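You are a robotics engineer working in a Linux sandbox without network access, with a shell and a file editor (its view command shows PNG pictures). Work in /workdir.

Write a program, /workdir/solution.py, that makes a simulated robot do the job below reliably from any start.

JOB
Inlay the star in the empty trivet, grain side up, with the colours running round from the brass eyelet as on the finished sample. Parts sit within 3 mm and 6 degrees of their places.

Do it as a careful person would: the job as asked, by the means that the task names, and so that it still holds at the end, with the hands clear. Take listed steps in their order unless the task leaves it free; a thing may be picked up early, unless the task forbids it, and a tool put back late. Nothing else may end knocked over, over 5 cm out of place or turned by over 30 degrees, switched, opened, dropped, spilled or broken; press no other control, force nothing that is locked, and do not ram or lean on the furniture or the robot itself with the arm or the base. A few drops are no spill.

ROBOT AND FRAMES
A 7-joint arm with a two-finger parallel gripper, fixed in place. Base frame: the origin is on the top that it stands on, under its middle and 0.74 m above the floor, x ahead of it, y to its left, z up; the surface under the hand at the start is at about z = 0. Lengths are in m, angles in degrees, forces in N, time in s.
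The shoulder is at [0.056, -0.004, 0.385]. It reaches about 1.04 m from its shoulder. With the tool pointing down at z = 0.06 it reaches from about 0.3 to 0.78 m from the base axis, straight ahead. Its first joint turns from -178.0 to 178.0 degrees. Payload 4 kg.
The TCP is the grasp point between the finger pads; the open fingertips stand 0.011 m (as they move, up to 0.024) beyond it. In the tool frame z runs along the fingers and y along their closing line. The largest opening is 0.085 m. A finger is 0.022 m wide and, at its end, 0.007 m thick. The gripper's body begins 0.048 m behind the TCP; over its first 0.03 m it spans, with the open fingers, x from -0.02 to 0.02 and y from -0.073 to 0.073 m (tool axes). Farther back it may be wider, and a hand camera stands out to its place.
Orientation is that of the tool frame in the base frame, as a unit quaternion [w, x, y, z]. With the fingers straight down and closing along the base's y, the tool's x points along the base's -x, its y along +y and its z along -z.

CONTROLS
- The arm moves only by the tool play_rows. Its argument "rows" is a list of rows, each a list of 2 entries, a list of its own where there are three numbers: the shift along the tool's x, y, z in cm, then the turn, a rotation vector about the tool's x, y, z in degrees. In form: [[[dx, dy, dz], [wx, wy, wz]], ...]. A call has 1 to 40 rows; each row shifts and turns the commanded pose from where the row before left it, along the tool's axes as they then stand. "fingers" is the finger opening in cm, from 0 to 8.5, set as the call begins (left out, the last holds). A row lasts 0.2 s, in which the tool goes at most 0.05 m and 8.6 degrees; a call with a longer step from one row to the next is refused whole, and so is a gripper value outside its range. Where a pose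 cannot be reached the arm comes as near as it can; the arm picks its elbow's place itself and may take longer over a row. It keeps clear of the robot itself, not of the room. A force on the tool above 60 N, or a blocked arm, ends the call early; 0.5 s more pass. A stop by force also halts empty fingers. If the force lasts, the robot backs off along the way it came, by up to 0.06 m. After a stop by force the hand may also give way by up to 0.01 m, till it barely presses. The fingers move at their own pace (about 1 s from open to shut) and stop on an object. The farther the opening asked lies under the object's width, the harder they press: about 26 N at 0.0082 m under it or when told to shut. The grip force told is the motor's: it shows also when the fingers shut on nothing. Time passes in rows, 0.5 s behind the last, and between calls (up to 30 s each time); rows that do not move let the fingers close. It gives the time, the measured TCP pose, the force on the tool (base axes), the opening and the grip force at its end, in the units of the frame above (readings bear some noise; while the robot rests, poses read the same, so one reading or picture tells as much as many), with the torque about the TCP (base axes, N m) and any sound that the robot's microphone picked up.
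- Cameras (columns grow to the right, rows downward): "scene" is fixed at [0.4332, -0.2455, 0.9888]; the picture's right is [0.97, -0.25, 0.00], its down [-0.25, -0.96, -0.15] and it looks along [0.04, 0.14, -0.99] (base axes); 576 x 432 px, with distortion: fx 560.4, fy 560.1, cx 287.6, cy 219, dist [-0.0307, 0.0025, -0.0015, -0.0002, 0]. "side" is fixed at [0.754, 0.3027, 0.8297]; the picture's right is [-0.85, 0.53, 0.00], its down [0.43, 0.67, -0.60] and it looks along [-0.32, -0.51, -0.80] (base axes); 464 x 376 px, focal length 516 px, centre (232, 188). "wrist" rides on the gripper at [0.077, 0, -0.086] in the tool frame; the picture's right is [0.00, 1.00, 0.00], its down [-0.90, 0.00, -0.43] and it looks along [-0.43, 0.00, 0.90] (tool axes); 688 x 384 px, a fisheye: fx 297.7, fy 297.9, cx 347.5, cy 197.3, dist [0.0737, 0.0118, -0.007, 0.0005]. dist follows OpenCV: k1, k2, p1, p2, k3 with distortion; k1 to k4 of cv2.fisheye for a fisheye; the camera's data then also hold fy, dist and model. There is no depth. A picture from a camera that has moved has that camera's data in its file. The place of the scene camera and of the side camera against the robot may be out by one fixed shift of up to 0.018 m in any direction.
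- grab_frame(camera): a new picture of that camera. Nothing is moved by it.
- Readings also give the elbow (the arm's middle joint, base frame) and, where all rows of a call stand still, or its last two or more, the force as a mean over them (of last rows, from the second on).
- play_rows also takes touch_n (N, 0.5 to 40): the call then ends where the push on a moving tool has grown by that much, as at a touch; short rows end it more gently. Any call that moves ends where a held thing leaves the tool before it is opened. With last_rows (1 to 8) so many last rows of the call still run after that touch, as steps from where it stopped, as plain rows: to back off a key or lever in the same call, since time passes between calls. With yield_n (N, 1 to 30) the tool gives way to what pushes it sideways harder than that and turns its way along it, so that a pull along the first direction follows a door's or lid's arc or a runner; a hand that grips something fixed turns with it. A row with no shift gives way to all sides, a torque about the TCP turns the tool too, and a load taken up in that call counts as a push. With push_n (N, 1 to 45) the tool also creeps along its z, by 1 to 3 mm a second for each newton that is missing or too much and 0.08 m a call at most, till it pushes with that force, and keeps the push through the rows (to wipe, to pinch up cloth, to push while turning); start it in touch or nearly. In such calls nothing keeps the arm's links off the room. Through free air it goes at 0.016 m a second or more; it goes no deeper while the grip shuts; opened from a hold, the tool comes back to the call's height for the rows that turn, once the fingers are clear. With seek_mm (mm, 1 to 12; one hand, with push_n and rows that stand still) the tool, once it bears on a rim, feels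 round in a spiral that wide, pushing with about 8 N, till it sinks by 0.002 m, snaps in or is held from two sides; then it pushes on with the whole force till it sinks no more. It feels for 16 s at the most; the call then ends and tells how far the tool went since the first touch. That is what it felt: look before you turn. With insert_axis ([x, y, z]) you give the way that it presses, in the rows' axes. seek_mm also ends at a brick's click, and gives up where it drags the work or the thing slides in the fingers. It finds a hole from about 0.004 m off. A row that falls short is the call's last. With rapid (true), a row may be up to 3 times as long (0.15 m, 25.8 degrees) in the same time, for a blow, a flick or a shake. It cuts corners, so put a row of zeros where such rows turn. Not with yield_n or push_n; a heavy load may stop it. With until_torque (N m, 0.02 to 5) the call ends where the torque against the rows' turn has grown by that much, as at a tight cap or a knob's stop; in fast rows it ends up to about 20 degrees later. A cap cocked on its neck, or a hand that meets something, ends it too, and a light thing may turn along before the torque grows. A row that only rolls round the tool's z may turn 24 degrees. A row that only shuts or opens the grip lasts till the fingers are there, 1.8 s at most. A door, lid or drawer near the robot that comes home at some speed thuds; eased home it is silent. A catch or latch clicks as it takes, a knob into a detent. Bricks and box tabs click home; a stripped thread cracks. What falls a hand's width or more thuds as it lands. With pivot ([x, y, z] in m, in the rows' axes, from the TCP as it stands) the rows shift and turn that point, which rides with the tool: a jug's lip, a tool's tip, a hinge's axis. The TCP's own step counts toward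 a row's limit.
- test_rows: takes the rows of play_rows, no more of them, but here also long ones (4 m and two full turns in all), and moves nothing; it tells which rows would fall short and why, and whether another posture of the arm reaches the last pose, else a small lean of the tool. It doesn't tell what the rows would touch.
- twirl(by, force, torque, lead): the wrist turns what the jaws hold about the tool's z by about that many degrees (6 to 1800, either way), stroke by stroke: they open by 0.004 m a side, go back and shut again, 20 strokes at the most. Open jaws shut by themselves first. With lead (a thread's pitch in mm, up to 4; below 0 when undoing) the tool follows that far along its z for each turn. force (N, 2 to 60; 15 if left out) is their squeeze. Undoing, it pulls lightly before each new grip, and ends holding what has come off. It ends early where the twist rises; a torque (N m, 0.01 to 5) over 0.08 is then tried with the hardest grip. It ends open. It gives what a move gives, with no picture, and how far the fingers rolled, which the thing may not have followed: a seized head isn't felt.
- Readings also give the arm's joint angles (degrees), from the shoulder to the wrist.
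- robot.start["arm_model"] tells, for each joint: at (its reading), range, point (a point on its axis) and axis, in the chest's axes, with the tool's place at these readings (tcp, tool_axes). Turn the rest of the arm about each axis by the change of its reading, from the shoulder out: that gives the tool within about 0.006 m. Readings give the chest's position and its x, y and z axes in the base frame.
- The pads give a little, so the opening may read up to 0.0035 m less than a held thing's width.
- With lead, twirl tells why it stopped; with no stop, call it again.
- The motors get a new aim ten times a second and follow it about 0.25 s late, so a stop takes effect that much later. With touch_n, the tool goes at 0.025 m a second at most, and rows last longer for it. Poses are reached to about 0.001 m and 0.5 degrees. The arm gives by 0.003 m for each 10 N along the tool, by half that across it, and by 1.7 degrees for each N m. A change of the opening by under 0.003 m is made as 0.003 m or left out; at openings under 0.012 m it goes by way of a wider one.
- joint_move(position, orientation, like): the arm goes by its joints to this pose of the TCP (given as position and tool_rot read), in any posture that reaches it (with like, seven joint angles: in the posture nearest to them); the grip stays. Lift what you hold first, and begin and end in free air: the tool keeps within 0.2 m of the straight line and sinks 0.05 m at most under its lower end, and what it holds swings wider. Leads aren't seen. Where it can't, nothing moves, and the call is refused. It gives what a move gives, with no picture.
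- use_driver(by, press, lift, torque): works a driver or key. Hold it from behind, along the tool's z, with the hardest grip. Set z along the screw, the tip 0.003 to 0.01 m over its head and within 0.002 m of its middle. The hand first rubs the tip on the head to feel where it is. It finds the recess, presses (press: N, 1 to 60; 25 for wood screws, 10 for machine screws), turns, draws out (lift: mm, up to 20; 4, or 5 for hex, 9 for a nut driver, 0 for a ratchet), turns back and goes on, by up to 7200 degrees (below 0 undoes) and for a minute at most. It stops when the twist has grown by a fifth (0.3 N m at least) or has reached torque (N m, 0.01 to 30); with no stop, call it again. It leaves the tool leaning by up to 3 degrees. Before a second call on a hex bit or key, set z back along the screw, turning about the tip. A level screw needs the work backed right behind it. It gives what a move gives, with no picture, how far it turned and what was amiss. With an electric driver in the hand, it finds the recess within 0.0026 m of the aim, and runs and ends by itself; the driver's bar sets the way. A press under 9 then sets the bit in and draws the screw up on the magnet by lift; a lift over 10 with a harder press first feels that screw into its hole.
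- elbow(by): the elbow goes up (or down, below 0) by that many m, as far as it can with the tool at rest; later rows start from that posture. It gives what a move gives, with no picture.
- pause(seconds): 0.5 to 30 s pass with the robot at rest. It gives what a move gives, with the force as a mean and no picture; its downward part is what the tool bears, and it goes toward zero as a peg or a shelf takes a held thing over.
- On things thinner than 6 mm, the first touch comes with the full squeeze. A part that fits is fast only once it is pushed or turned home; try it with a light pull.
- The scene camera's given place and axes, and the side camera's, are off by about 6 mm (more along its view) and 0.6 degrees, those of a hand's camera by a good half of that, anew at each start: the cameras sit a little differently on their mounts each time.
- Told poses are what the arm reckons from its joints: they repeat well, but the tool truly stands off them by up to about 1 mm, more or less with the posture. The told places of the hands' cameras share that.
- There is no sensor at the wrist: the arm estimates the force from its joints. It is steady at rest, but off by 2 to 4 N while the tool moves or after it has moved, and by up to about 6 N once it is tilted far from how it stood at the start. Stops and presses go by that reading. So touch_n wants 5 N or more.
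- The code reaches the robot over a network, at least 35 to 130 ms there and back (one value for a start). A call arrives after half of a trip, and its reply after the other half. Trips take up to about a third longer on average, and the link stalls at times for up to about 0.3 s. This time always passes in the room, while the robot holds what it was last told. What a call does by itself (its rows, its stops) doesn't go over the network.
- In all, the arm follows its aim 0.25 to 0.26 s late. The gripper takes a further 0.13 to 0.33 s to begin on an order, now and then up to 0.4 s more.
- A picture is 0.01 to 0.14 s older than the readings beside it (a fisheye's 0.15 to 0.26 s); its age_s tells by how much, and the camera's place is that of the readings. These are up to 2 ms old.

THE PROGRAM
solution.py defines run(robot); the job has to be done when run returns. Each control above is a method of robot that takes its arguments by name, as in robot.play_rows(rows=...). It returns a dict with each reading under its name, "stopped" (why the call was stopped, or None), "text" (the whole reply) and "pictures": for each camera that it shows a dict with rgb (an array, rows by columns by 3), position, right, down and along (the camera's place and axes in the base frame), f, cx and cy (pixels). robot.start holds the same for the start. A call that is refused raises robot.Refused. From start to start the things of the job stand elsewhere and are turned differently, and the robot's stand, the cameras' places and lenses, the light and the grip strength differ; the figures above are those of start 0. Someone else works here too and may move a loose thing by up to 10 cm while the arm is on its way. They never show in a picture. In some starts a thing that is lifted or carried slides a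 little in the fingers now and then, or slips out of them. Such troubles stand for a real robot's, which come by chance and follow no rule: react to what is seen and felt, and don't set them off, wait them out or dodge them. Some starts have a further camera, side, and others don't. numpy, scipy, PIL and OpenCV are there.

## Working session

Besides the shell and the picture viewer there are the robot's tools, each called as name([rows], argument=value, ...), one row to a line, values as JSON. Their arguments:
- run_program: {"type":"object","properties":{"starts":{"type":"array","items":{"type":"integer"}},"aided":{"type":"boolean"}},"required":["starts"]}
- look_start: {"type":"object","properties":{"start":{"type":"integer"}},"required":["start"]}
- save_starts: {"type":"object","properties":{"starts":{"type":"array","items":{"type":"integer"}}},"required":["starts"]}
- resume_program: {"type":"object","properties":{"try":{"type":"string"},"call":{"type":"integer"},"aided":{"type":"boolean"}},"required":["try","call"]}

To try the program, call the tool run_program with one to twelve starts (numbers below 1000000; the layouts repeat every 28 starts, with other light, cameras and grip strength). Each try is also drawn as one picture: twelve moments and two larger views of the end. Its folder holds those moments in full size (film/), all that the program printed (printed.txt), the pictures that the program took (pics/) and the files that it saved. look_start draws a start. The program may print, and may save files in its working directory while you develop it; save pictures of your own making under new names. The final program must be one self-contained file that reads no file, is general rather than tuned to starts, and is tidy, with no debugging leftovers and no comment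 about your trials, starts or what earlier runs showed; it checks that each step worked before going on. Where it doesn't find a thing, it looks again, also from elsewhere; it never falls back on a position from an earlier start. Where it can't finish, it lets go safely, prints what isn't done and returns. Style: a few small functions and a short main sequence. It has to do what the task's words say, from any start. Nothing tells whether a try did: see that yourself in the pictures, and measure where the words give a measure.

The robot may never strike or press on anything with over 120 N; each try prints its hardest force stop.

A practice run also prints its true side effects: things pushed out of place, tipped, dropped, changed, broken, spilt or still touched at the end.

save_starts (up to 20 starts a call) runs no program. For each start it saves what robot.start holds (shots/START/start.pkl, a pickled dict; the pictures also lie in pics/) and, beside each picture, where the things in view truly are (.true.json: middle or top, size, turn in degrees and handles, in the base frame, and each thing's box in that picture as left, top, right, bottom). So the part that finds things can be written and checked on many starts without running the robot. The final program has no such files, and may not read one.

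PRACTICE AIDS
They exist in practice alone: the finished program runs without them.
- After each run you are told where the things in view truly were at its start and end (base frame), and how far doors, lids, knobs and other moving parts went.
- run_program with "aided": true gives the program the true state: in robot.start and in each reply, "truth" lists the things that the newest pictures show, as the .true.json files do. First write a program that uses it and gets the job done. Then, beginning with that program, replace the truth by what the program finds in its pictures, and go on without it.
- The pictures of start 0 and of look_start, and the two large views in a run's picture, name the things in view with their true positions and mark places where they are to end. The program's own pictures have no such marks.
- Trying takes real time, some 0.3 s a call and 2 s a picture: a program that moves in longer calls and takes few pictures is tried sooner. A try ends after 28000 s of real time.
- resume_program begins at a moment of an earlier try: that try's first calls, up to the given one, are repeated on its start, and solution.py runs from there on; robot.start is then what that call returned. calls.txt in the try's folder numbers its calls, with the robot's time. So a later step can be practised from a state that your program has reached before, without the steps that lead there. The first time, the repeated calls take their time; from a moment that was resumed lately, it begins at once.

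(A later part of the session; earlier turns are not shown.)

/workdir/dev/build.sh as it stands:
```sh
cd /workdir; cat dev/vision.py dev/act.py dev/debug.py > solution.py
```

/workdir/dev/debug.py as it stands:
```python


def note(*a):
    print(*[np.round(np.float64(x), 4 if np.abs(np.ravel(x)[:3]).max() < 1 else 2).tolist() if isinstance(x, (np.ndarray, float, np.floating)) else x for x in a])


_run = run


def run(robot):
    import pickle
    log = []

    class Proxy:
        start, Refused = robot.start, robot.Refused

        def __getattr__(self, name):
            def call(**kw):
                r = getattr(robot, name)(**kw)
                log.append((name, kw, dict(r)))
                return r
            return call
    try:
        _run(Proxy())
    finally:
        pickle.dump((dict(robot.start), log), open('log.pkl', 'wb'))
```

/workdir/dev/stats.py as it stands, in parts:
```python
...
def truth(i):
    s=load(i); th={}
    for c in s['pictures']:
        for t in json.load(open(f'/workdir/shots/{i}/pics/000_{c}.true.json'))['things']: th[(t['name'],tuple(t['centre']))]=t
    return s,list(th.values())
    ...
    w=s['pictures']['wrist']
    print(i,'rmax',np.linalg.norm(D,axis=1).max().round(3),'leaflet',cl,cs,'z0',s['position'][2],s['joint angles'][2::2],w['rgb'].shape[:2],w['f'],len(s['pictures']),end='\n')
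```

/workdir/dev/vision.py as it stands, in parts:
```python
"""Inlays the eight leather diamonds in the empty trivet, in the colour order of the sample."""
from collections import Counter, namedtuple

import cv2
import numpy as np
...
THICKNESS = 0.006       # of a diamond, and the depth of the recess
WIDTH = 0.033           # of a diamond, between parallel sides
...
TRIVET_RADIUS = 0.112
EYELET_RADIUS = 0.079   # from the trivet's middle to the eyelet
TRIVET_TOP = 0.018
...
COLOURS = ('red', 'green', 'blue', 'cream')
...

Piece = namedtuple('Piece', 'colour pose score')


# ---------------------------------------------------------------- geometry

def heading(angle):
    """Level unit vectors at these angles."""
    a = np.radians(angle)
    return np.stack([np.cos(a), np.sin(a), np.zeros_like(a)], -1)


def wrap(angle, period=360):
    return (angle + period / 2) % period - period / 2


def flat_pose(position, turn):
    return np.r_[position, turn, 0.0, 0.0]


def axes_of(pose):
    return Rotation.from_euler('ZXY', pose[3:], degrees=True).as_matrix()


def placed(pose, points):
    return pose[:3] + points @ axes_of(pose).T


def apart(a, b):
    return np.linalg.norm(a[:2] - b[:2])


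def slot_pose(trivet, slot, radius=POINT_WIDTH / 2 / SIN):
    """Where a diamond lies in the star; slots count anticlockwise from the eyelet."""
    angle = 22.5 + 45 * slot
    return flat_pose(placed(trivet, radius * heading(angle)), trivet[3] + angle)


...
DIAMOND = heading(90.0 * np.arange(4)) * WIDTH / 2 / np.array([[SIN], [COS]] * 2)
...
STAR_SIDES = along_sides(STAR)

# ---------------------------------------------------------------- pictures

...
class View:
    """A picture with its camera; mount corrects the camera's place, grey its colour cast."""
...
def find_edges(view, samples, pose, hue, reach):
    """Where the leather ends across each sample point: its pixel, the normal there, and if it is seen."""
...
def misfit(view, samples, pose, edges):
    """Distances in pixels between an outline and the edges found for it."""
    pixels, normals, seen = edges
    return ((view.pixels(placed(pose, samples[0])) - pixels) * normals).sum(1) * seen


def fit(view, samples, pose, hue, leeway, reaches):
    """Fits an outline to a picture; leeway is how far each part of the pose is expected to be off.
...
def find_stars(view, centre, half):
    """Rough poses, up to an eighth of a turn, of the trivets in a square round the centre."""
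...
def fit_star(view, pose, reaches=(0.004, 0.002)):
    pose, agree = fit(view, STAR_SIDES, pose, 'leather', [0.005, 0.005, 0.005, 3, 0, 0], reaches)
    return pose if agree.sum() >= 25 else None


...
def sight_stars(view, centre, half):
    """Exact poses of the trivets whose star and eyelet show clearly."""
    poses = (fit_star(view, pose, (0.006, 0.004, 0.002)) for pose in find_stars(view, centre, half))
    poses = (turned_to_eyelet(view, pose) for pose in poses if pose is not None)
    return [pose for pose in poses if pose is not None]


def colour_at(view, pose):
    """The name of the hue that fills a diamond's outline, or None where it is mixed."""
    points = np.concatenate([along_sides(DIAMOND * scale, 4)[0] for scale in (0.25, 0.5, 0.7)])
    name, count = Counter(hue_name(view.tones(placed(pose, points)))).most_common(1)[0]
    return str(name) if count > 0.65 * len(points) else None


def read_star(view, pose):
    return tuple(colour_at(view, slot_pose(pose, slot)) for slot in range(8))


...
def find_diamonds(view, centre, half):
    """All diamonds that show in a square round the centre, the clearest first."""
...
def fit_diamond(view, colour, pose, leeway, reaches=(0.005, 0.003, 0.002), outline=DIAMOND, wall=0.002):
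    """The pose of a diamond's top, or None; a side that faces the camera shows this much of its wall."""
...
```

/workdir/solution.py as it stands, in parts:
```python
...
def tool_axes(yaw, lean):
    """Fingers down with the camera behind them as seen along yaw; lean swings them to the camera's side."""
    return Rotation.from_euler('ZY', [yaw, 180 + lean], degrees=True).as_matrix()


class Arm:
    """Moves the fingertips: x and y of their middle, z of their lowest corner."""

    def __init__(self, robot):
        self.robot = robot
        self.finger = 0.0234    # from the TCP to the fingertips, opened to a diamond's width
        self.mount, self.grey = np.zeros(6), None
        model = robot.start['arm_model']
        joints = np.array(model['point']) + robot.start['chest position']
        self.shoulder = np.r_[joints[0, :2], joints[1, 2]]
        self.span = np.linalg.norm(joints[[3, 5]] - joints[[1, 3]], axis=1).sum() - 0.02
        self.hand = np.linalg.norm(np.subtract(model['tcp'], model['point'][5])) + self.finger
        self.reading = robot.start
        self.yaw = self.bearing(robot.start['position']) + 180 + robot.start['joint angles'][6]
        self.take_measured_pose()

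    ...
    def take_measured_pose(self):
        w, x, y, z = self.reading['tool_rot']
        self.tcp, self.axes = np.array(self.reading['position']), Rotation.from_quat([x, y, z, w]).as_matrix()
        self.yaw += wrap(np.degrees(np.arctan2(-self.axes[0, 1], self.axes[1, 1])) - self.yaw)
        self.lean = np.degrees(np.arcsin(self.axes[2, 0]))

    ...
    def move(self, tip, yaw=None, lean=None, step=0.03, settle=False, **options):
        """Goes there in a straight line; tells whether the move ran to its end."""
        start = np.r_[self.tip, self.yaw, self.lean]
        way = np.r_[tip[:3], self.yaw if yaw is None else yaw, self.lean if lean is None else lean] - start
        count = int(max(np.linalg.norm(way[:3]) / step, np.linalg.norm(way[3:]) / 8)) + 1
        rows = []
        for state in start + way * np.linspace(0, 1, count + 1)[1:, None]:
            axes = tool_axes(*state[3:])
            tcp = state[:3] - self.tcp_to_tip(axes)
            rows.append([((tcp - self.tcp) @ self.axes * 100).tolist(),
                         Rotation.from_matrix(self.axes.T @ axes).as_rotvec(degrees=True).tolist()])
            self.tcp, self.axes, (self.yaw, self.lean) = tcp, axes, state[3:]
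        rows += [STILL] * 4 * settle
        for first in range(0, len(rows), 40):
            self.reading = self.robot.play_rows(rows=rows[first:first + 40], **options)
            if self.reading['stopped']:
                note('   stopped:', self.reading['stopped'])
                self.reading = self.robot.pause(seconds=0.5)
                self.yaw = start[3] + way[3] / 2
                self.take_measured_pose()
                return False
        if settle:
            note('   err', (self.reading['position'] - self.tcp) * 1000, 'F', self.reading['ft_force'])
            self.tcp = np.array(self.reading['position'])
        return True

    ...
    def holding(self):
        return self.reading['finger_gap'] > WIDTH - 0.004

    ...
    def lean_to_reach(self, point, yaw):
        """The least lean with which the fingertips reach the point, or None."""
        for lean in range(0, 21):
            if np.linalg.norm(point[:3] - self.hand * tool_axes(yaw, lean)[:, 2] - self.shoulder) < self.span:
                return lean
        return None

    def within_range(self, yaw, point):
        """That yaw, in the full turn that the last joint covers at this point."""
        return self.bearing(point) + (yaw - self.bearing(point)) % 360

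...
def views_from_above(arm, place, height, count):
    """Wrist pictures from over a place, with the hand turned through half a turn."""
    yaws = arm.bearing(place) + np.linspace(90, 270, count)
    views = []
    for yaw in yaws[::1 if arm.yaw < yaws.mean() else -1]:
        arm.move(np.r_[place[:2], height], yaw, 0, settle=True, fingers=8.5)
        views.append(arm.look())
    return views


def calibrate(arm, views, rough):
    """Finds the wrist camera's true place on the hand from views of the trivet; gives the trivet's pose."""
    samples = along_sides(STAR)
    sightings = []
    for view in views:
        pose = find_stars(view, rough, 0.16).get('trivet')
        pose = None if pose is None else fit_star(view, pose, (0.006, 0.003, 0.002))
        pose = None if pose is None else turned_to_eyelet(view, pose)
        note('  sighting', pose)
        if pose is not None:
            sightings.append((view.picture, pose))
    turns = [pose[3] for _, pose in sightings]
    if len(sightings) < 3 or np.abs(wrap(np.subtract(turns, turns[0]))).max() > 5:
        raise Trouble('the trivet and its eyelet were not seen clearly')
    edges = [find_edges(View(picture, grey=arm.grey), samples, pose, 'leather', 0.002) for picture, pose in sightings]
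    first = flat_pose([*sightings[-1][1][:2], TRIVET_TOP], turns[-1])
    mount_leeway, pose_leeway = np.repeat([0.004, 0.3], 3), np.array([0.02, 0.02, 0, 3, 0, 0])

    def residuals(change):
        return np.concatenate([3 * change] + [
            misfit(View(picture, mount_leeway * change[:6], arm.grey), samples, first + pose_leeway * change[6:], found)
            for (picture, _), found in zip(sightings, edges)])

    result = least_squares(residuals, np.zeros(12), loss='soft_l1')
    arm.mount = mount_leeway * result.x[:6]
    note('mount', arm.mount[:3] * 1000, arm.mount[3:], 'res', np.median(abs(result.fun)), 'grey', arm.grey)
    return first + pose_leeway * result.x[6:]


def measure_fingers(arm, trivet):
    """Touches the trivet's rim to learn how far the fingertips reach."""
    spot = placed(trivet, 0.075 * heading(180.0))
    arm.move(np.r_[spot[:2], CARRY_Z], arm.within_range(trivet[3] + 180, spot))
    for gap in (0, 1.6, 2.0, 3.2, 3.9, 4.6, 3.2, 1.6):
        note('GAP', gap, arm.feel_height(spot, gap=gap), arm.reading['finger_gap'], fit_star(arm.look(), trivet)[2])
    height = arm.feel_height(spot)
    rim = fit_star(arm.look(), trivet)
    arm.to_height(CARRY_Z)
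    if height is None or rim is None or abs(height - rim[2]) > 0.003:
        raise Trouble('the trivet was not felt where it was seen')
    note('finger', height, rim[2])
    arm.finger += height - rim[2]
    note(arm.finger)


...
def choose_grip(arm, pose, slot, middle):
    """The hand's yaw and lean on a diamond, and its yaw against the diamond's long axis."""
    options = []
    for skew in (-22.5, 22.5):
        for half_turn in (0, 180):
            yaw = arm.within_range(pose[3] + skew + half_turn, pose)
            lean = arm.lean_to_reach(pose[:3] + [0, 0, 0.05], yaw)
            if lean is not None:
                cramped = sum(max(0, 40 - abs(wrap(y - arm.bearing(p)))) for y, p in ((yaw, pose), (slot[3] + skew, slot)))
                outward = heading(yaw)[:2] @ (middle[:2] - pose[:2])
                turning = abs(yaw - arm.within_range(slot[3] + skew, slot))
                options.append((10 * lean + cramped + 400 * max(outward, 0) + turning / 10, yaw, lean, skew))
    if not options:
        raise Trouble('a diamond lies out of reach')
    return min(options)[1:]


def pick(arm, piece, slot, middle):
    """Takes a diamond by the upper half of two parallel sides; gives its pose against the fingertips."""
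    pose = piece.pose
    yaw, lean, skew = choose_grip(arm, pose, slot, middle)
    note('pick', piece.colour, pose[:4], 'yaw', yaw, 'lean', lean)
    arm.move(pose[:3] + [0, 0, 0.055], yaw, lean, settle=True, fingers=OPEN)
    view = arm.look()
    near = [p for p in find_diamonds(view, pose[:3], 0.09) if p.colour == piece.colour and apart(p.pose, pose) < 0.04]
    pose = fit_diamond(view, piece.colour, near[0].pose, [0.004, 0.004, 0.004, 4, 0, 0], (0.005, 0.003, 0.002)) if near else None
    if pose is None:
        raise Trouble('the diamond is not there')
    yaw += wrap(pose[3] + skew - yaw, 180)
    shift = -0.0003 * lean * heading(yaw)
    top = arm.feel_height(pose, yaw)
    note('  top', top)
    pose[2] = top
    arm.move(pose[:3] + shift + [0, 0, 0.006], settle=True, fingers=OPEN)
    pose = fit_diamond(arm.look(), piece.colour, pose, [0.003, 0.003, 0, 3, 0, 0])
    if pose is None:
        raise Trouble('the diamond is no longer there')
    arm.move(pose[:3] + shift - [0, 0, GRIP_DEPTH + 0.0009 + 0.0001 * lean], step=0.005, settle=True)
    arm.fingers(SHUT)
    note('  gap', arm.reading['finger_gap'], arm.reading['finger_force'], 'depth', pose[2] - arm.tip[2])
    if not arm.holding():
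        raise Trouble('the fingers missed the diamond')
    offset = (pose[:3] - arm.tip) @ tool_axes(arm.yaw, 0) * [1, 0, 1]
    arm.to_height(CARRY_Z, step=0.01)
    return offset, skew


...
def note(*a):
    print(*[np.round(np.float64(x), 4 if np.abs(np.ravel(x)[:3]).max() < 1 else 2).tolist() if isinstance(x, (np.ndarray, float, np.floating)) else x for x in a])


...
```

```bash
cd /workdir/dev && python3 - <<'E'
s=open('vision.py').read()
s=s.replace('''    pose, agree = fit(view, STAR_SIDES, pose, 'leather', [0.005, 0.005, 0.005, 3, 0, 0], reaches)
    return pose if agree.sum() >= 25 else None
''','''    """The star's exact pose, or None unless sides of several directions agree with it."""
    pose, agree = fit(view, STAR_SIDES, pose, 'leather', [0.005, 0.005, 0.005, 3, 0, 0], reaches)
    directions = np.round(np.degrees(np.arctan2(*STAR_SIDES[1].T[:2])) / 45).astype(int) % 4
    note('   star', pose[:4] * [1000, 1000, 1000, 1], np.bincount(directions, agree))
    return pose if (np.bincount(directions, agree) >= 6).sum() >= 3 else None
''')
s=s.replace('''from collections import Counter, namedtuple
''','''from collections import Counter, namedtuple
from contextlib import suppress
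''')
s=s.replace('''Piece = namedtuple('Piece', 'colour pose score')
''','''Piece = namedtuple('Piece', 'colour pose score')
Grip = namedtuple('Grip', 'colour skew offset')     # skew: the hand's yaw against the diamond's long axis


class Trouble(Exception):
    """A step did not work."""
''')
open('vision.py','w').write(s)
E
cat > act.py <<'E'


# ---------------------------------------------------------------- the arm

CLEAR_Z = 0.33          # fingertips above everything on the table
SURVEY_Z = 0.25
INSPECT_Z = 0.10
CARRY_Z = 0.04
GRIP_DEPTH = 0.003      # how far the fingertips reach down a diamond's sides
WIDE, OPEN, LOOSE, SHUT, NARROW = 8.5, 4.6, 3.9, 2.5, 1.6   # finger openings in cm
NARROW_EXTRA = 0.0009   # NARROW fingers reach this much farther than those on a diamond
PAD_HALF = 0.011
STILL = [[0, 0, 0], [0, 0, 0]]


def tool_axes(yaw, lean):
    """Fingers down with the camera behind them as seen along yaw; lean swings them to the camera's side."""
    return Rotation.from_euler('ZY', [yaw, 180 + lean], degrees=True).as_matrix()


class Arm:
    """Moves the fingertips: x and y of their middle, z of their lowest corner."""

    def __init__(self, robot):
        self.robot, self.reading = robot, robot.start
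        self.finger = 0.0234    # from the TCP to the fingertips, opened to a diamond's width
        self.mount, self.grey = np.zeros(6), None
        self.gripped_at = None
        model = robot.start['arm_model']
        joints = np.array(model['point']) + robot.start['chest position']
        self.shoulder = np.r_[joints[0, :2], joints[1, 2]]
        self.span = np.linalg.norm(joints[[3, 5]] - joints[[1, 3]], axis=1).sum() - 0.02
        self.hand = np.linalg.norm(np.subtract(model['tcp'], model['point'][5])) + self.finger
        self.take_measured_pose()

    def bearing(self, point):
        return np.degrees(np.arctan2(point[1] - self.shoulder[1], point[0] - self.shoulder[0]))

    def within_range(self, yaw, point):
        """That yaw, in the full turn that the last joint covers at this point."""
        return self.bearing(point) + (yaw - self.bearing(point)) % 360

    def lean_to_reach(self, point, yaw):
        """The least lean with which the fingertips reach the point, or None."""
        for lean in range(21):
            if np.linalg.norm(point[:3] - self.hand * tool_axes(yaw, lean)[:, 2] - self.shoulder) < self.span:
                return lean
        return None

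    def take_measured_pose(self):
        w, x, y, z = self.reading['tool_rot']
        self.tcp, self.axes = np.array(self.reading['position']), Rotation.from_quat([x, y, z, w]).as_matrix()
        rough = self.bearing(self.tcp) + 180 + self.reading['joint angles'][6]
        self.yaw = rough + wrap(np.degrees(np.arctan2(-self.axes[0, 1], self.axes[1, 1])) - rough)
        self.lean = np.degrees(np.arcsin(self.axes[2, 0]))

    def tcp_to_tip(self, axes):
        return self.finger * axes[:, 2] - [0, 0, PAD_HALF * abs(axes[2, 0])]

    @property
    def tip(self):
        return self.tcp + self.tcp_to_tip(self.axes)

    def rows_to(self, tip, yaw=None, lean=None, step=0.03):
        """Rows for a straight line to there, which becomes the commanded pose."""
        start = np.r_[self.tip, self.yaw, self.lean]
        way = np.r_[tip[:3], self.yaw if yaw is None else yaw, self.lean if lean is None else lean] - start
        count = int(max(np.linalg.norm(way[:3]) / step, np.linalg.norm(way[3:]) / 8)) + 1
        rows = []
        for state in start + way * np.linspace(0, 1, count + 1)[1:, None]:
            axes = tool_axes(*state[3:])
            tcp = state[:3] - self.tcp_to_tip(axes)
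            rows.append([((tcp - self.tcp) @ self.axes * 100).tolist(),
                         Rotation.from_matrix(self.axes.T @ axes).as_rotvec(degrees=True).tolist()])
            self.tcp, self.axes, (self.yaw, self.lean) = tcp, axes, state[3:]
        return rows

    def play(self, rows, **options):
        for first in range(0, len(rows), 40):
            self.reading = self.robot.play_rows(rows=rows[first:first + 40], **options)
            stopped = self.reading['stopped']
            if stopped:
                self.reading = self.robot.pause(seconds=0.5)
                self.take_measured_pose()
                raise Trouble(stopped)

    def settle(self, rows, **options):
        """Plays rows that end in free air and waits for the hand to stand still."""
        self.play(rows + [STILL] * 4, **options)
        note('   err', (self.reading['position'] - self.tcp) * 1000, 'j', self.reading['joint angles'][2::2]) if np.linalg.norm(self.reading['position'] - self.tcp) > 0.0012 else None
        self.tcp = np.array(self.reading['position'])

    def move(self, tip, yaw=None, lean=None, step=0.03, **options):
        self.settle(self.rows_to(tip, yaw, lean, step), **options)

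    def travel(self, tip, yaw=None, lean=0, **options):
        """Goes there level with the higher of the two places."""
        level = max(self.tip[2], tip[2])
        self.settle(self.rows_to([*self.tip[:2], level], step=0.02) + [STILL]
                    + self.rows_to([*tip[:2], level], yaw, lean) + self.rows_to(tip), **options)

    def rise(self, z):
        self.play(self.rows_to([*self.tip[:2], max(z, self.tip[2])], step=0.015))

    def sink(self, tip):
        """Goes slowly down to there; tells how far above it something held the hand up."""
        self.play(self.rows_to(tip, step=0.002) + [STILL] * 4)
        return self.reading['position'][2] - self.tcp[2]

    def touch(self, lowest):
        """Goes down until the hand bears on something; tells whether it did."""
        try:
            self.play(self.rows_to([*self.tip[:2], lowest], step=0.0012), touch_n=6)
        except Trouble:
            return True
        return False

    def feel_height(self, spot, yaw=None):
        """Presses lightly on what lies at this spot and gives its height."""
        self.move(spot[:3] + [0, 0, 0.009], yaw, step=0.015, fingers=NARROW)
        if not self.touch(spot[2] - 0.012):
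            raise Trouble('nothing was felt under the fingertips')
        held_up = self.sink(self.tip - [0, 0, 0.0025])
        height = self.tip[2] + held_up - NARROW_EXTRA
        self.rise(height + 0.006)
        return height

    def fingers(self, opening):
        self.play([STILL] * 2, fingers=opening)
        self.gripped_at = (self.tip, self.yaw, self.lean) if opening == SHUT else None

    def holding(self):
        return self.gripped_at is not None and self.reading['finger_gap'] > WIDTH - 0.004

    def look(self):
        return View(self.robot.grab_frame(camera='wrist')['pictures']['wrist'], self.mount, self.grey)


# ---------------------------------------------------------------- looking round

class Bench:
    """What is known about the work."""

    def __init__(self):
        self.trivet = self.sample = self.order = None
        self.loose, self.inlaid, self.tries = [], set(), Counter()
        self.focus = None       # where the hand last worked

    def missing(self):
        return [slot for slot in range(8) if slot not in self.inlaid]


def views_from_above(arm, place, height, count):
    """Wrist pictures from over a place, with the hand turned through half a turn."""
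    yaws = arm.bearing(place) + np.linspace(90, 270, count)
    views = []
    for yaw in yaws[::1 if arm.yaw < yaws.mean() else -1]:
        arm.travel([*place[:2], height], yaw, fingers=WIDE)
        views.append(arm.look())
    return views


def look_round(arm, centre):
    """Yields all cameras' pictures with the hand over the centre and then, if asked for more, elsewhere."""
    stations = [(0.48 * heading(bearing), CLEAR_Z) for bearing in (-35, 0, 35)]
    for place, height in stations if centre is None else [(centre, SURVEY_Z)] + stations:
        yield views_from_above(arm, place, height, 2) + [
            View(arm.robot.grab_frame(camera=name)['pictures'][name])
            for name in arm.robot.start['pictures'] if name != 'wrist']


def empty_trivet(views):
    """The rough pose of the trivet whose star is bare, or None."""
    for view in views:
        for pose in find_stars(view, 0.45 * heading(0), 0.65):
            if not set(read_star(view, pose)) & set(COLOURS[:3]) and fit_star(view, pose, (0.006, 0.004)) is not None:
                return pose
    return None


def first_found(results, what):
    for result in results:
        if result is not None:
            return result
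    raise Trouble(f'{what} was not found')


def calibrate(arm, rough):
    """Finds the wrist camera's true place on the hand from views of the trivet; gives the trivet's pose."""
    arm.mount, arm.grey = np.zeros(6), None
    views = views_from_above(arm, rough, SURVEY_Z, 2)
    arm.grey = views[0].grey
    views += views_from_above(arm, rough, 0.07, 3)
    sightings = [(view, pose) for view in views for pose in sight_stars(view, rough, 0.16) if apart(pose, rough) < 0.06]
    if len(sightings) < 4:
        raise Trouble('the trivet and its eyelet were not seen clearly')
    trivet = flat_pose([*sightings[-1][1][:2], TRIVET_TOP], sightings[-1][1][3])
    edges = [find_edges(view, STAR_SIDES, pose, 'leather', 0.002) for view, pose in sightings]
    mount_leeway, pose_leeway = np.repeat([0.004, 0.3], 3), np.array([0.02, 0.02, 0, 3, 0, 0])

    def misfits(change):
        return [misfit(View(view.picture, mount_leeway * change[:6], arm.grey), STAR_SIDES,
                       trivet + pose_leeway * change[6:], found) for (view, _), found in zip(sightings, edges)]

    change = least_squares(lambda c: np.concatenate([3 * c] + misfits(c)), np.zeros(12), loss='soft_l1').x
    note('mount', mount_leeway[:3] * change[:3] * 1000, mount_leeway[3:] * change[3:6], 'res', np.array([np.percentile(np.abs(m), 70) for m in misfits(change)]), 'grey', arm.grey)
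    if max(np.percentile(np.abs(gaps), 70) for gaps in misfits(change)) > 2:
        raise Trouble('the views of the trivet disagree')
    arm.mount = mount_leeway * change[:6]
    return trivet + pose_leeway * change[6:]


def measure_fingers(arm, trivet):
    """Touches the trivet's rim to learn how far the fingertips reach."""
    spot = placed(trivet, 0.075 * heading(180))
    arm.travel([*spot[:2], CARRY_Z], arm.within_range(trivet[3] + 180, spot))
    height = arm.feel_height(spot)
    arm.move(arm.tip)
    rim = fit_star(arm.look(), trivet)
    if rim is None or abs(height - rim[2]) > 0.004:
        raise Trouble('the trivet was not felt where it was seen')
    arm.finger += height - rim[2]
    note('finger', height, rim[2], arm.finger)


def read_sample(views, bench, readings):
    """The sample's colours from its eyelet round, once two pictures agree on them; else None."""
    for view in views:
        for pose in sight_stars(view, bench.trivet, 0.55):
            order = read_star(view, pose)
            note('  sample', pose[:4], order)
            if apart(pose, bench.trivet) > TRIVET_RADIUS and set(order) <= set(COLOURS):
                bench.sample = pose
                readings[order] += 1
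                if readings[order] == 2:
                    return order
    return None


def set_up(arm, bench):
    """Finds the trivet, calibrates the hand on it and reads the sample."""
    arm.rise(CLEAR_Z)
    rough = empty_trivet(View(picture) for picture in arm.robot.start['pictures'].values()) if not bench.tries else None
    bench.tries['set up'] += 1
    if rough is None:
        rough = first_found(map(empty_trivet, look_round(arm, None)), 'the empty trivet')
    bench.trivet = bench.focus = calibrate(arm, rough)
    note('trivet', bench.trivet)
    measure_fingers(arm, bench.trivet)
    readings = Counter()
    bench.order = first_found((read_sample(views, bench, readings) for views in look_round(arm, bench.trivet)),
                              "the sample's colour order")


def moved_trivet(views, bench):
    """The pose of the star nearest to where the trivet was, or None."""
    poses = [pose for view in views for pose in sight_stars(view, bench.trivet, 0.3)
             if apart(pose, bench.trivet) < 0.13 and apart(pose, bench.sample) > 0.05]
    return flat_pose([*poses[0][:2], TRIVET_TOP], poses[0][3]) if poses else None


def note_loose(views, bench):
    """Adds what these pictures show of diamonds that belong to neither star, summing their scores."""
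    fixed = [slot_pose(bench.trivet, slot) for slot in bench.inlaid]
    for view in views:
        samples = [bench.sample] + [pose for pose in find_stars(view, bench.sample, 0.25)
                                    if apart(pose, bench.trivet) > TRIVET_RADIUS]
        for seen in find_diamonds(view, bench.trivet[:3], 0.48):
            if any(apart(seen.pose, pose) < 0.09 for pose in samples):
                continue
            if any(bench.order[slot] == seen.colour and apart(seen.pose, slot_pose(bench.trivet, slot)) < 0.025
                   for slot in bench.inlaid):
                continue
            for i, known in enumerate(bench.loose):
                if known.colour == seen.colour and apart(known.pose, seen.pose) < 0.03:
                    bench.loose[i] = known._replace(score=known.score + seen.score)
                    break
            else:
                bench.loose.append(seen)
    for p in bench.loose: note('  ', p.colour, p.pose[:3], p.pose[3], p.score)


def loose_diamond(views, bench, colour):
    """The loose diamond of this colour that lies nearest to where the hand last worked, or None."""
    note_loose(views, bench)
    count = sum(bench.order[slot] == colour for slot in bench.missing())
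    pieces = sorted((p for p in bench.loose if p.colour == colour and p.score > 0.3), key=lambda p: -p.score)
    return min(pieces[:count], key=lambda p: apart(p.pose, bench.focus), default=None)


def in_place(view, place, colour):
    """Whether a diamond of this colour shows in that place of the star."""
    if colour_at(view, place) != colour:
        return False
    pose = fit_diamond(view, colour, place, [0.003, 0.003, 0, 3, 0, 0], (0.004, 0.002), wall=0)
    note('  LAID', colour, None if pose is None else np.r_[(pose - place)[:2] @ axes_of(place)[:2, :2] * 1000, (pose - place)[3]])
    return pose is not None and apart(pose, place) < 0.0022 and abs(pose[3] - place[3]) < 4


def view_of_star(arm, trivet):
    arm.travel([*(trivet[:3] + 0.025 * heading(arm.yaw))[:2], INSPECT_Z], fingers=WIDE)
    view = arm.look()
    return view, fit_star(view, trivet)


def inspect(arm, bench):
    """Counts those diamonds as inlaid that show in their places and, pressed down, lie flush with the rim."""
    view, trivet = view_of_star(arm, bench.trivet)
    if trivet is None:
        bench.trivet = first_found((moved_trivet(views, bench) for views in look_round(arm, bench.trivet)), 'the trivet')
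        view, trivet = view_of_star(arm, bench.trivet)
    if trivet is None:
        raise Trouble('the star was not seen clearly')
    bench.trivet = flat_pose([*trivet[:2], TRIVET_TOP], trivet[3])
    shown = {slot for slot in range(8) if in_place(view, slot_pose(trivet, slot), bench.order[slot])}
    bench.inlaid &= shown
    for slot in shown - bench.inlaid:
        height = arm.feel_height(slot_pose(trivet, slot))
        note('  FLUSH', slot, (height - trivet[2]) * 1000)
        if height < trivet[2] + 0.0015:
            bench.inlaid.add(slot)


# ---------------------------------------------------------------- handling the diamonds

def choose_grip(arm, pose, place, other_sides):
    """The hand's yaw, lean and skew on a diamond: in reach, off the wrist's stops, the camera facing the work."""
    options = []
    for skew in (-22.5, 22.5):
        laying = arm.within_range(place[3] + skew, place)
        for half_turn in (0, 180):
            yaw = arm.within_range(pose[3] + skew + half_turn, pose)
            lean = arm.lean_to_reach(pose[:3] + [0, 0, 0.05], yaw)
            if lean is not None:
                cramped = sum(max(0, 40 - abs(wrap(y - arm.bearing(p)))) for y, p in ((yaw, pose), (laying, place)))
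                outward = max(0, heading(yaw)[:2] @ (place[:2] - pose[:2]))
                options.append((10 * lean + cramped + 400 * outward + abs(yaw - laying) / 10, yaw, lean, skew))
    if not options:
        raise Trouble('a diamond lies out of reach')
    best = min(options)
    return min(options, key=lambda option: option[0] + 100 * (other_sides and option[3] == best[3]))[1:]


def sight_diamond(view, piece):
    """The pose of the diamond that was expected there."""
    for near in find_diamonds(view, piece.pose[:3], 0.09):
        if near.colour == piece.colour and apart(near.pose, piece.pose) < 0.04:
            pose = fit_diamond(view, piece.colour, near.pose, [0.004, 0.004, 0.004, 4, 1, 1])
            if pose is not None:
                return flat_pose(pose[:3], pose[3])
    raise Trouble(f'the {piece.colour} diamond is not where it was seen')


def pick(arm, piece, place, other_sides):
    """Takes a diamond by the upper half of two parallel sides."""
    yaw, lean, skew = choose_grip(arm, piece.pose, place, other_sides)
    note('pick', piece.colour, piece.pose[:3], 'yaw', yaw, 'lean', lean, 'skew', skew)
    above = piece.pose[:3] + [0, 0, 0.055]
    arm.travel([*(place[:2] + above[:2]) / 2, above[2]], yaw, lean, fingers=OPEN)
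    arm.move(above)
    pose = sight_diamond(arm.look(), piece)
    pose[2] = arm.feel_height(pose, yaw + wrap(pose[3] + skew - yaw, 180))
    shift = -0.0003 * lean * heading(arm.yaw)
    arm.move(pose[:3] + shift + [0, 0, 0.006], fingers=OPEN)
    pose = fit_diamond(arm.look(), piece.colour, pose, [0.003, 0.003, 0, 3, 1, 1])
    if pose is None:
        raise Trouble(f'the {piece.colour} diamond is no longer there')
    held_up = arm.sink(pose[:3] + shift - [0, 0, GRIP_DEPTH + 0.0001 * lean])
    if held_up > 0.0015:
        raise Trouble('the fingers met something beside the diamond')
    arm.fingers(SHUT)
    note('  top', pose[2], 'held up', held_up * 1000, 'gap', arm.reading['finger_gap'], arm.reading['finger_force'], 'j', arm.reading['joint angles'][2::2])
    if not arm.holding():
        raise Trouble('the fingers missed the diamond')
    return Grip(piece.colour, skew, (pose[:3] - arm.reading['position']) @ arm.axes * [1, 0, 1])


def held_pose(arm, view, grip):
    """The pose of the diamond in the fingers, turned with the hand; the grip squashes it a little."""
    narrower = arm.reading['finger_gap'] / (WIDTH + 0.0005)
    outline = DIAMOND @ axes_of(flat_pose([0, 0, 0], grip.skew)) * [narrower ** -0.5, narrower, 1]
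    expected = flat_pose(arm.tcp + arm.axes @ grip.offset, arm.yaw)
    pose = fit_diamond(view, grip.colour, expected, [0.004, 0.001, 0, 2, 0, 6], (0.007, 0.004, 0.002), outline)
    if pose is None or not arm.holding():
        raise Trouble('the diamond slipped in the fingers')
    note('  inhand', (pose - expected)[:3] @ arm.axes * 1000, (pose - expected)[3:])
    return pose


def insert(arm, trivet, slot, grip):
    """Lines the held diamond up with its place by sight, lowers it into the recess and lets it go."""
    place = slot_pose(trivet, slot)
    yaw = arm.within_range(place[3] + grip.skew, place)
    height = max(CARRY_Z, arm.tip[2] + 0.015)
    arm.rise(height)
    arm.play(arm.rows_to([*(place[:2] + arm.tip[:2]) / 2, height]))
    arm.move([*place[:2], height], yaw)
    for _ in range(8):
        view = arm.look()
        held, star = held_pose(arm, view, grip), fit_star(view, trivet)
        if star is None:
            raise Trouble('the trivet is not where it was seen')
        error = slot_pose(star, slot) + [0, 0, THICKNESS + 0.003, grip.skew, 0, 0] - held
        turn, pitch = wrap(error[3]), error[5] * (abs(error[5]) > 3)
        note('  error', error[:3] * 1000, turn, error[5])
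        if np.linalg.norm(error[:2]) > 0.0007 or abs(error[2]) > 0.002 or abs(turn) > 0.7 or pitch:
            arm.move(arm.tip + error[:3], arm.yaw + turn, arm.lean + pitch, step=0.01)
            continue
        above = arm.tip
        held_up = arm.sink([*above[:2] + error[:2], star[2] + 0.0006])
        note('  down', held_up * 1000, arm.reading['ft_force'])
        if held_up < 0.0012:
            arm.fingers(LOOSE)
            return
        arm.move(above)
    raise Trouble('the diamond does not go into its place')


def inlay(arm, bench, slot):
    """Fetches a diamond of the right colour and lays it in this slot."""
    colour, tries = bench.order[slot], bench.tries[slot]
    bench.tries[slot] += 1
    piece = None if tries else loose_diamond([], bench, colour)
    if piece is None:
        bench.loose = []
        piece = first_found((loose_diamond(views, bench, colour) for views in look_round(arm, bench.trivet)),
                            f'a loose {colour} diamond')
    bench.loose = [other for other in bench.loose if other is not piece]
    note('SLOT', slot, 'try', tries, 't', arm.reading['time_s'])
    try:
        insert(arm, bench.trivet, slot, pick(arm, piece, slot_pose(bench.trivet, slot), tries % 2))
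    finally:
        bench.focus = arm.tip


def let_go(arm):
    """Lays a diamond that is still held back where it was taken, and lifts the open hand."""
    if arm.holding():
        tip, yaw, lean = arm.gripped_at
        with suppress(Trouble):
            arm.travel([*tip[:2], max(CARRY_Z, tip[2] + 0.015)], yaw, lean)
            arm.touch(tip[2] - 0.001)
    with suppress(Trouble):
        arm.fingers(OPEN)
        arm.rise(INSPECT_Z)


def run(robot):
    arm, bench = Arm(robot), Bench()
    for _ in range(20):
        try:
            if bench.order is None:
                set_up(arm, bench)
            inspect(arm, bench)
            if not bench.missing():
                break
            inlay(arm, bench, bench.missing()[0])
        except (Trouble, robot.Refused) as trouble:
            print('Trouble:', trouble)
            let_go(arm)
    with suppress(Trouble):
        arm.rise(SURVEY_Z)
    if bench.missing():
        print('Not done: no diamond is inlaid in these places, counted from the eyelet:', bench.missing())
    else:
        print('The star is inlaid.')
    note('time', arm.reading['time_s'])
E
sed -i "s/    for p in bench.loose: note('  ', p.colour, p.pose\[:3\], p.pose\[3\], p.score)/    for p in bench.loose * bool(views): note('  ', p.colour, p.pose[:3], p.pose[3], p.score)/" act.py
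sh build.sh && cat > t_find2.py <<'E'
import sys,time; sys.path.insert(0,'/workdir')
import solution as S
from solution import *
from stats import truth
S.note=lambda *a:None
for i in range(int(sys.argv[1]),int(sys.argv[2])):
    s,th=truth(i); th=th+truth(i%28)[1]; tv=[t for t in th if 'trivet' in t['name']]; o=f'{i}'
    for c,p in s['pictures'].items():
        t0=time.time(); v=View(p); e=empty_trivet([v]); o+=f' | {c} '+('-' if e is None else f'{apart(e,np.array(tv[0]["centre"]))*1000:.0f}')
        o+=' n%d'%len(find_stars(v,0.45*heading(0),.65))
        for q in sight_stars(v,0.45*heading(0),.6): o+=' '+''.join((x or '?')[0] if x!='grey' else 'y' for x in read_star(v,q))
    print(o,round(time.time()-t0,1))
E
(python3 t_find2.py 0 20 > /tmp/a.txt & python3 t_find2.py 20 40 > /tmp/b.txt; wait; cat /tmp/a.txt /tmp/b.txt)
```

```text
0 | scene 10 n2 wwwwwwww bgcrbgcr | wrist 8 n2 wwwwwwww bgcrbgcr | side 9 n2 wwwwwwww bgcrbgcr 1.7
1 | scene 14 n2 wwwwwwww bgcrbgcr | wrist 1 n2 wwwwwwww | side 11 n2 wwwwwwww bgcrbgcr 1.7
2 | scene 19 n2 wwwwwwww bgcrbgcr | wrist 4 n1 | side 17 n2 wwwwwwww bgcrbgcr 1.7
3 | scene 11 n3 wwwwwwww wwwwwwww bgcrbgcr | wrist 11 n2 wwwwwwww bgcrbgcr | side 9 n2 bgcrbgcr 1.8
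4 | scene 7 n2 wwwwwwww bgcrbgcr | wrist 8 n2 wwwwwwww | side 7 n2 wwwwwwww bgcrbgcr 1.7
5 | scene 10 n2 wwwwwwww bgcrbgcr | wrist 17 n2 wwyyyyww bgcrbgcr | side 9 n2 wwwwwwww bgcrbgcr 1.8
20 | scene 11 n2 wwwwwwww bgcrbgcr | wrist - n0 | side 10 n2 wwwwwwww 1.8
21 | scene 16 n2 wwwwwwww bgcrbgcr | wrist 2 n1 | side 7 n2 wwwwwwww bgcrbgcr 1.7
22 | scene 9 n2 wwwwwwww bgcrbgcr | wrist 4 n1 wwwwwwww | side 5 n2 wwwwwwww bgcrbgcr 1.7Traceback (most recent call last):
  File "/workdir/dev/t_find2.py", line 9, in <module>
    t0=time.time(); v=View(p); e=empty_trivet([v]); o+=f' | {c} '+('-' if e is None else f'{apart(e,np.array(tv[0]["centre"]))*1000:.0f}')
                                                                                                             ~~^^^
IndexError: list index out of range
Traceback (most recent call last):
  File "/workdir/dev/t_find2.py", line 9, in <module>
    t0=time.time(); v=View(p); e=empty_trivet([v]); o+=f' | {c} '+('-' if e is None else f'{apart(e,np.array(tv[0]["centre"]))*1000:.0f}')
                                                                                                             ~~^^^
IndexError: list index out of range
```

```bash
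cd /workdir/dev && sed -i 's/if e is None else f/if e is None else "notruth" if not tv else f/' t_find2.py && (python3 t_find2.py 6 20 > /tmp/a.txt & python3 t_find2.py 23 40 > /tmp/b.txt; wait; cat /tmp/a.txt /tmp/b.txt)
```

```text
6 | scene notruth n2 wwwwwwww bgcrbgcr | wrist notruth n2 wwyyyyww bgcrbgcr | side notruth n2 wwwwwwww bgcrbgcr 1.8
7 | scene 11 n2 wwwywwww bgcrbgcr | wrist 2 n1 wwwwwwww | side 9 n2 wwwwwwww bgcrbgcr 1.7
8 | scene 13 n2 wwwwwwww bgcrbgcr | wrist - n0 | side 16 n2 wwwwwwww bgcrbgcr 1.7
9 | scene 17 n2 bgcrbgcr | wrist 4 n1 wwwwwwww | side - n1 bgcrbgcr 1.6
10 | scene 15 n2 wwwwwwww bgcrbgcr | wrist 4 n1 wwwwwwww | side - n1 bgcrbgcr 1.6
11 | scene notruth n2 wwwwwwww bgcrbgcr | wrist notruth n2 wyyyyy?w bgcrbgcr | side notruth n2 wwwwwwww bgcrbgcr 1.6
12 | scene 15 n2 wwwwwwww bgcrbgcr | wrist 1 n1 | side 4 n2 1.6
13 | scene 1 n2 wwwwwwww bgcrbgcr | wrist 5 n1 | side 11 n2 wwwwwwww bgcrbgcr 1.6
14 | scene notruth n2 wwwwwwww bgcrbgcr | wrist - n0 | side notruth n2 wwwwwwww bgcrbgcr 1.6
15 | scene 5 n2 wwwwwwww bgcrbgcr | wrist 14 n1 wwwwwwww | side 9 n2 wwwwwwww 1.5
16 | scene 15 n2 wwwwwwww bgcrbgcr | wrist 2 n1 wwwwwwww | side 5 n2 wwwwwwww bgcrbgcr 1.6
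17 | scene 13 n2 wwwwwwww bgcrbgcr | wrist 1 n2 wwwwwwww | side 2 n2 wwwwwwww 1.6
18 | scene 15 n2 wwwwwwww bgcrbgcr | wrist 10 n2 wwwwwwww bgcrbgcr | side 5 n2 wwwwwwww 1.6
19 | scene 2 n2 wwwwwwww bgcrbgcr | wrist 5 n1 wwwwwwww | side 13 n2 wwwwwwww 1.6
23 | scene notruth n2 wwwwwwww bgcrbgcr | wrist notruth n2 wwwwwwww bgcrbgcr | side notruth n2 wwwwwwww bgcrbgcr 1.7
24 | scene 15 n2 wwwwwwww bgcrbgcr | wrist 13 n1 wwwwwwww | side 4 n2 wwwwwwww 1.7
25 | scene 14 n2 wwwwwwww bgcrbgcr | wrist 5 n1 wwwwwwww | side 6 n2 wwwwwwww bgcrbgcr 1.7
26 | scene notruth n2 wwwwwwww bgcrbgcr | wrist notruth n2 bgcrbgcr | side notruth n2 wwwwwwww bgcrbgcr 1.7
27 | scene 14 n2 wwwwwwww bgcrbgcr | wrist 5 n2 wwwwwwww bgcrbgcr | side 13 n2 wwwwwwww bgcrbgcr 1.7
28 | scene 2 n2 wwwwwwww bgcrbgcr | wrist 7 n1 | side 11 n2 wwwwwwww 1.6
29 | scene 25 n2 wwwwwwww | wrist - n1 bgcrbgcr | side 8 n2 wwwwwwww bgcrbgcr 1.5
30 | scene 9 n2 wwwwwwww bgcrbgcr | wrist 7 n2 wwyyyyy? bgcrbgcr | side 11 n2 wwwwwwww bgcrbgcr 1.6
31 | scene 22 n2 wwwwwwww bgcrbgcr | wrist 1 n1 | side - n1 1.5
32 | scene 14 n2 wwwwwwww bgcrbgcr | wrist 8 n2 wwwwy?ww bgcrbgcr | side - n1 1.5
33 | scene 4 n3 wwwwwwww wwwwwwww bgcrbg?r | wrist 3 n2 wwwwwwww | side 10 n2 wwwwwwww bgcrbgcr 1.6
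34 | scene 23 n2 wwwwwwww bgcrbgcr | wrist 7 n1 wwwwwwww | side - n1 bgcrbgcr 1.5
35 | scene 4 n2 wwwwwwww bgcrbgcr | wrist - n0 | side 5 n2 wwwwwwww bgcrbgcr 1.6
36 | scene 2 n2 wwwwwwww bgcrbgcr | wrist 4 n1 | side 7 n2 wwwwwwww bgcrbgcr 1.7
37 | scene 6 n2 wwwwwwww bgcrbgcr | wrist 12 n2 wwwww?ww bgcrbgcr | side 17 n2 wwwwwwww bgcrbgcr 1.5
38 | scene 11 n2 wwwwwwww bgcrbgcr | wrist - n0 | side 14 n2 bgcrbgcr 1.6
39 | scene 10 n2 wwwwwwww | wrist - n1 bgcrbgcr | side 14 n2 wwwwwwww bgcrbgcr 1.6
```

run_program(starts=[0])

```text
start 0: the program ran to its end; ended at 644 s after 335 calls; force stops 0; side effects: none; picture: runs/008_start0/film.png
truly, at the start (base frame, m): leather diamond middle [0.605, -0.291, 0.016], turned 22.0 degrees; leather diamond middle [0.517, -0.023, 0.016], turned 113.0 degrees; leather diamond middle [0.74, -0.157, 0.016], turned 22.0 degrees; leather diamond middle [0.635, -0.046, 0.016], turned 113.0 degrees; leather diamond middle [0.563, 0.024, 0.016], turned 113.0 degrees; leather diamond middle [0.673, -0.224, 0.016], turned 22.0 degrees; leather diamond middle [0.588, -0.093, 0.016], turned 113.0 degrees; leather diamond middle [0.538, -0.357, 0.016], turned 22.0 degrees; leather trivet middle [0.435, -0.18, 0.013], turned 45.0 degrees; cap nut middle [0.124, -0.305, 0.01], turned -45.0 degrees; leather washer middle [0.079, -0.259, 0.004], turned -135.0 degrees; leather washer middle [0.079, -0.35, 0.004], turned -135.0 degrees; long inlay rest middle [0.639, -0.257, 0.007], turned 45.0 degrees; leaflet middle [0.112, -0.551, 0.133], turned -135.0 degrees; leather washer middle [0.033, -0.305, 0.004], turned -135.0 degrees; finished sample middle [0.274, 0.022, 0.005], turned 44.0 degrees
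truly, at the end (base frame, m): leather diamond middle [0.453, -0.221, 0.015], turned 113.0 degrees; leather diamond middle [0.419, -0.219, 0.015], turned -111.0 degrees; leather diamond middle [0.477, -0.162, 0.015], turned 23.0 degrees; leather diamond middle [0.477, -0.197, 0.015], turned -22.0 degrees; leather diamond middle [0.417, -0.137, 0.015], turned 113.0 degrees; leather diamond middle [0.452, -0.137, 0.015], turned 68.0 degrees; leather diamond middle [0.393, -0.197, 0.015], turned -157.0 degrees; leather diamond middle [0.393, -0.162, 0.015], turned -22.0 degrees; leather trivet middle [0.435, -0.179, 0.013], turned 45.0 degrees; short inlay rest middle [0.576, -0.034, 0.007], turned 45.0 degrees; finished sample middle [0.274, 0.022, 0.005], turned 44.0 degrees; long inlay rest middle [0.642, -0.258, 0.007], turned 45.0 degrees; cap nut middle [0.124, -0.305, 0.01], turned -45.0 degrees
 LAID red [0.1685, 0.2336, -0.1537]
   fit blue [475.97, -196.19, 17.75, 338.7, 0.0, 0.0] [9.0, 7.0, 9.0, 9.0]
  LAID blue [0.6775, -0.3168, 0.7929]
   fit green [475.63, -161.58, 17.75, 382.86, 0.0, 0.0] [9.0, 9.0, 9.0, 9.0]
  LAID green [0.3918, -0.106, -0.0476]
   fit cream [451.51, -137.06, 17.75, 428.0, 0.0, 0.0] [9.0, 9.0, 7.0, 9.0]
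  LAID cream [0.8468, -0.1966, 0.0922]
  FLUSH 6 0.5539
SLOT 7 try 0 t 594.2
pick red [0.5623, 0.0216, 0.018] yaw 91.5 lean 0 skew -22.5
   fit red [563.27, 24.09, 19.23, 112.9, -0.53, -0.27] [9.0, 9.0, 9.0, 9.0]
   fit red [563.76, 23.58, 19.2, 112.9, -1.56, -0.39] [9.0, 9.0, 9.0, 9.0]
  top 0.0192 held up 0.3 gap 0.032 19.5 j [18.6, -28.8, -68.7]
   fit red [416.9, -138.34, 42.7, 90.2, 0.0, 1.66] [5.0, 9.0, 9.0, 7.0]
  inhand [-0.27, -0.3982, -0.0004] [-0.2, 0.0, 1.66]
   star [434.55, -178.55, 17.45, 135.38] [17.0, 28.0, 14.0, 8.0]
  error [0.38, 0.72, -16.25] 0.1786 -1.66
   fit red [417.21, -137.16, 27.0, 90.79, 0.0, -0.5] [9.0, 9.0, 9.0, 9.0]
  inhand [-0.5478, -0.5129, -0.0008] [0.204, 0.0, -0.4969]
   star [434.79, -178.36, 17.8, 135.39] [16.0, 27.0, 14.0, 8.0]
  error [0.2965, -0.2742, -0.2046] -0.3986 0.4969
  down 2.2 [-1.8, 0.6, 6.4]
   fit red [417.63, -137.72, 26.5, 90.61, 0.0, -0.28] [9.0, 9.0, 9.0, 9.0]
  inhand [-0.1881, -0.3269, -0.0003] [0.0272, 0.0, -0.2769]
   star [434.56, -178.57, 17.48, 135.38] [16.0, 27.0, 14.0, 10.0]
  error [-0.3488, 0.0831, -0.0167] -0.2286 0.2769
  down 0.2167 [-0.3, 0.3, -0.6]
   star [434.72, -178.68, 17.75, 135.32] [28.0, 28.0, 14.0, 14.0]
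   fit blue [393.54, -161.71, 17.75, 158.58, 0.0, 0.0] [9.0, 9.0, 9.0, 9.0]
  LAID blue [0.1202, -0.1716, 0.7683]
   fit green [392.64, -196.32, 17.75, 202.84, 0.0, 0.0] [9.0, 9.0, 9.0, 9.0]
  LAID green [1.2, -0.07, 0.02]
   fit cream [418.38, -218.57, 17.75, 248.58, 0.0, 0.0] [9.0, 9.0, 9.0, 9.0]
  LAID cream [-1.32, -0.07, 0.77]
   fit red [452.16, -219.56, 17.75, 292.67, 0.0, 0.0] [9.0, 9.0, 9.0, 9.0]
  LAID red [0.0161, 0.2218, -0.1471]
   fit blue [476.19, -195.87, 17.75, 338.48, 0.0, 0.0] [9.0, 8.0, 9.0, 9.0]
  LAID blue [0.4645, -0.2539, 0.6588]
   fit green [476.1, -161.37, 17.75, 382.64, 0.0, 0.0] [9.0, 8.0, 9.0, 9.0]
  LAID green [0.4272, -0.0895, -0.1789]
   fit cream [451.83, -136.99, 17.75, 427.54, 0.0, 0.0] [9.0, 9.0, 9.0, 9.0]
  LAID cream [0.6429, -0.0951, -0.2775]
   fit red [417.33, -137.71, 17.75, 472.96, 0.0, 0.0] [9.0, 9.0, 9.0, 9.0]
  LAID red [0.0912, 0.1389, 0.1424]
  FLUSH 7 0.4512
The star is inlaid.
time 644.2
```

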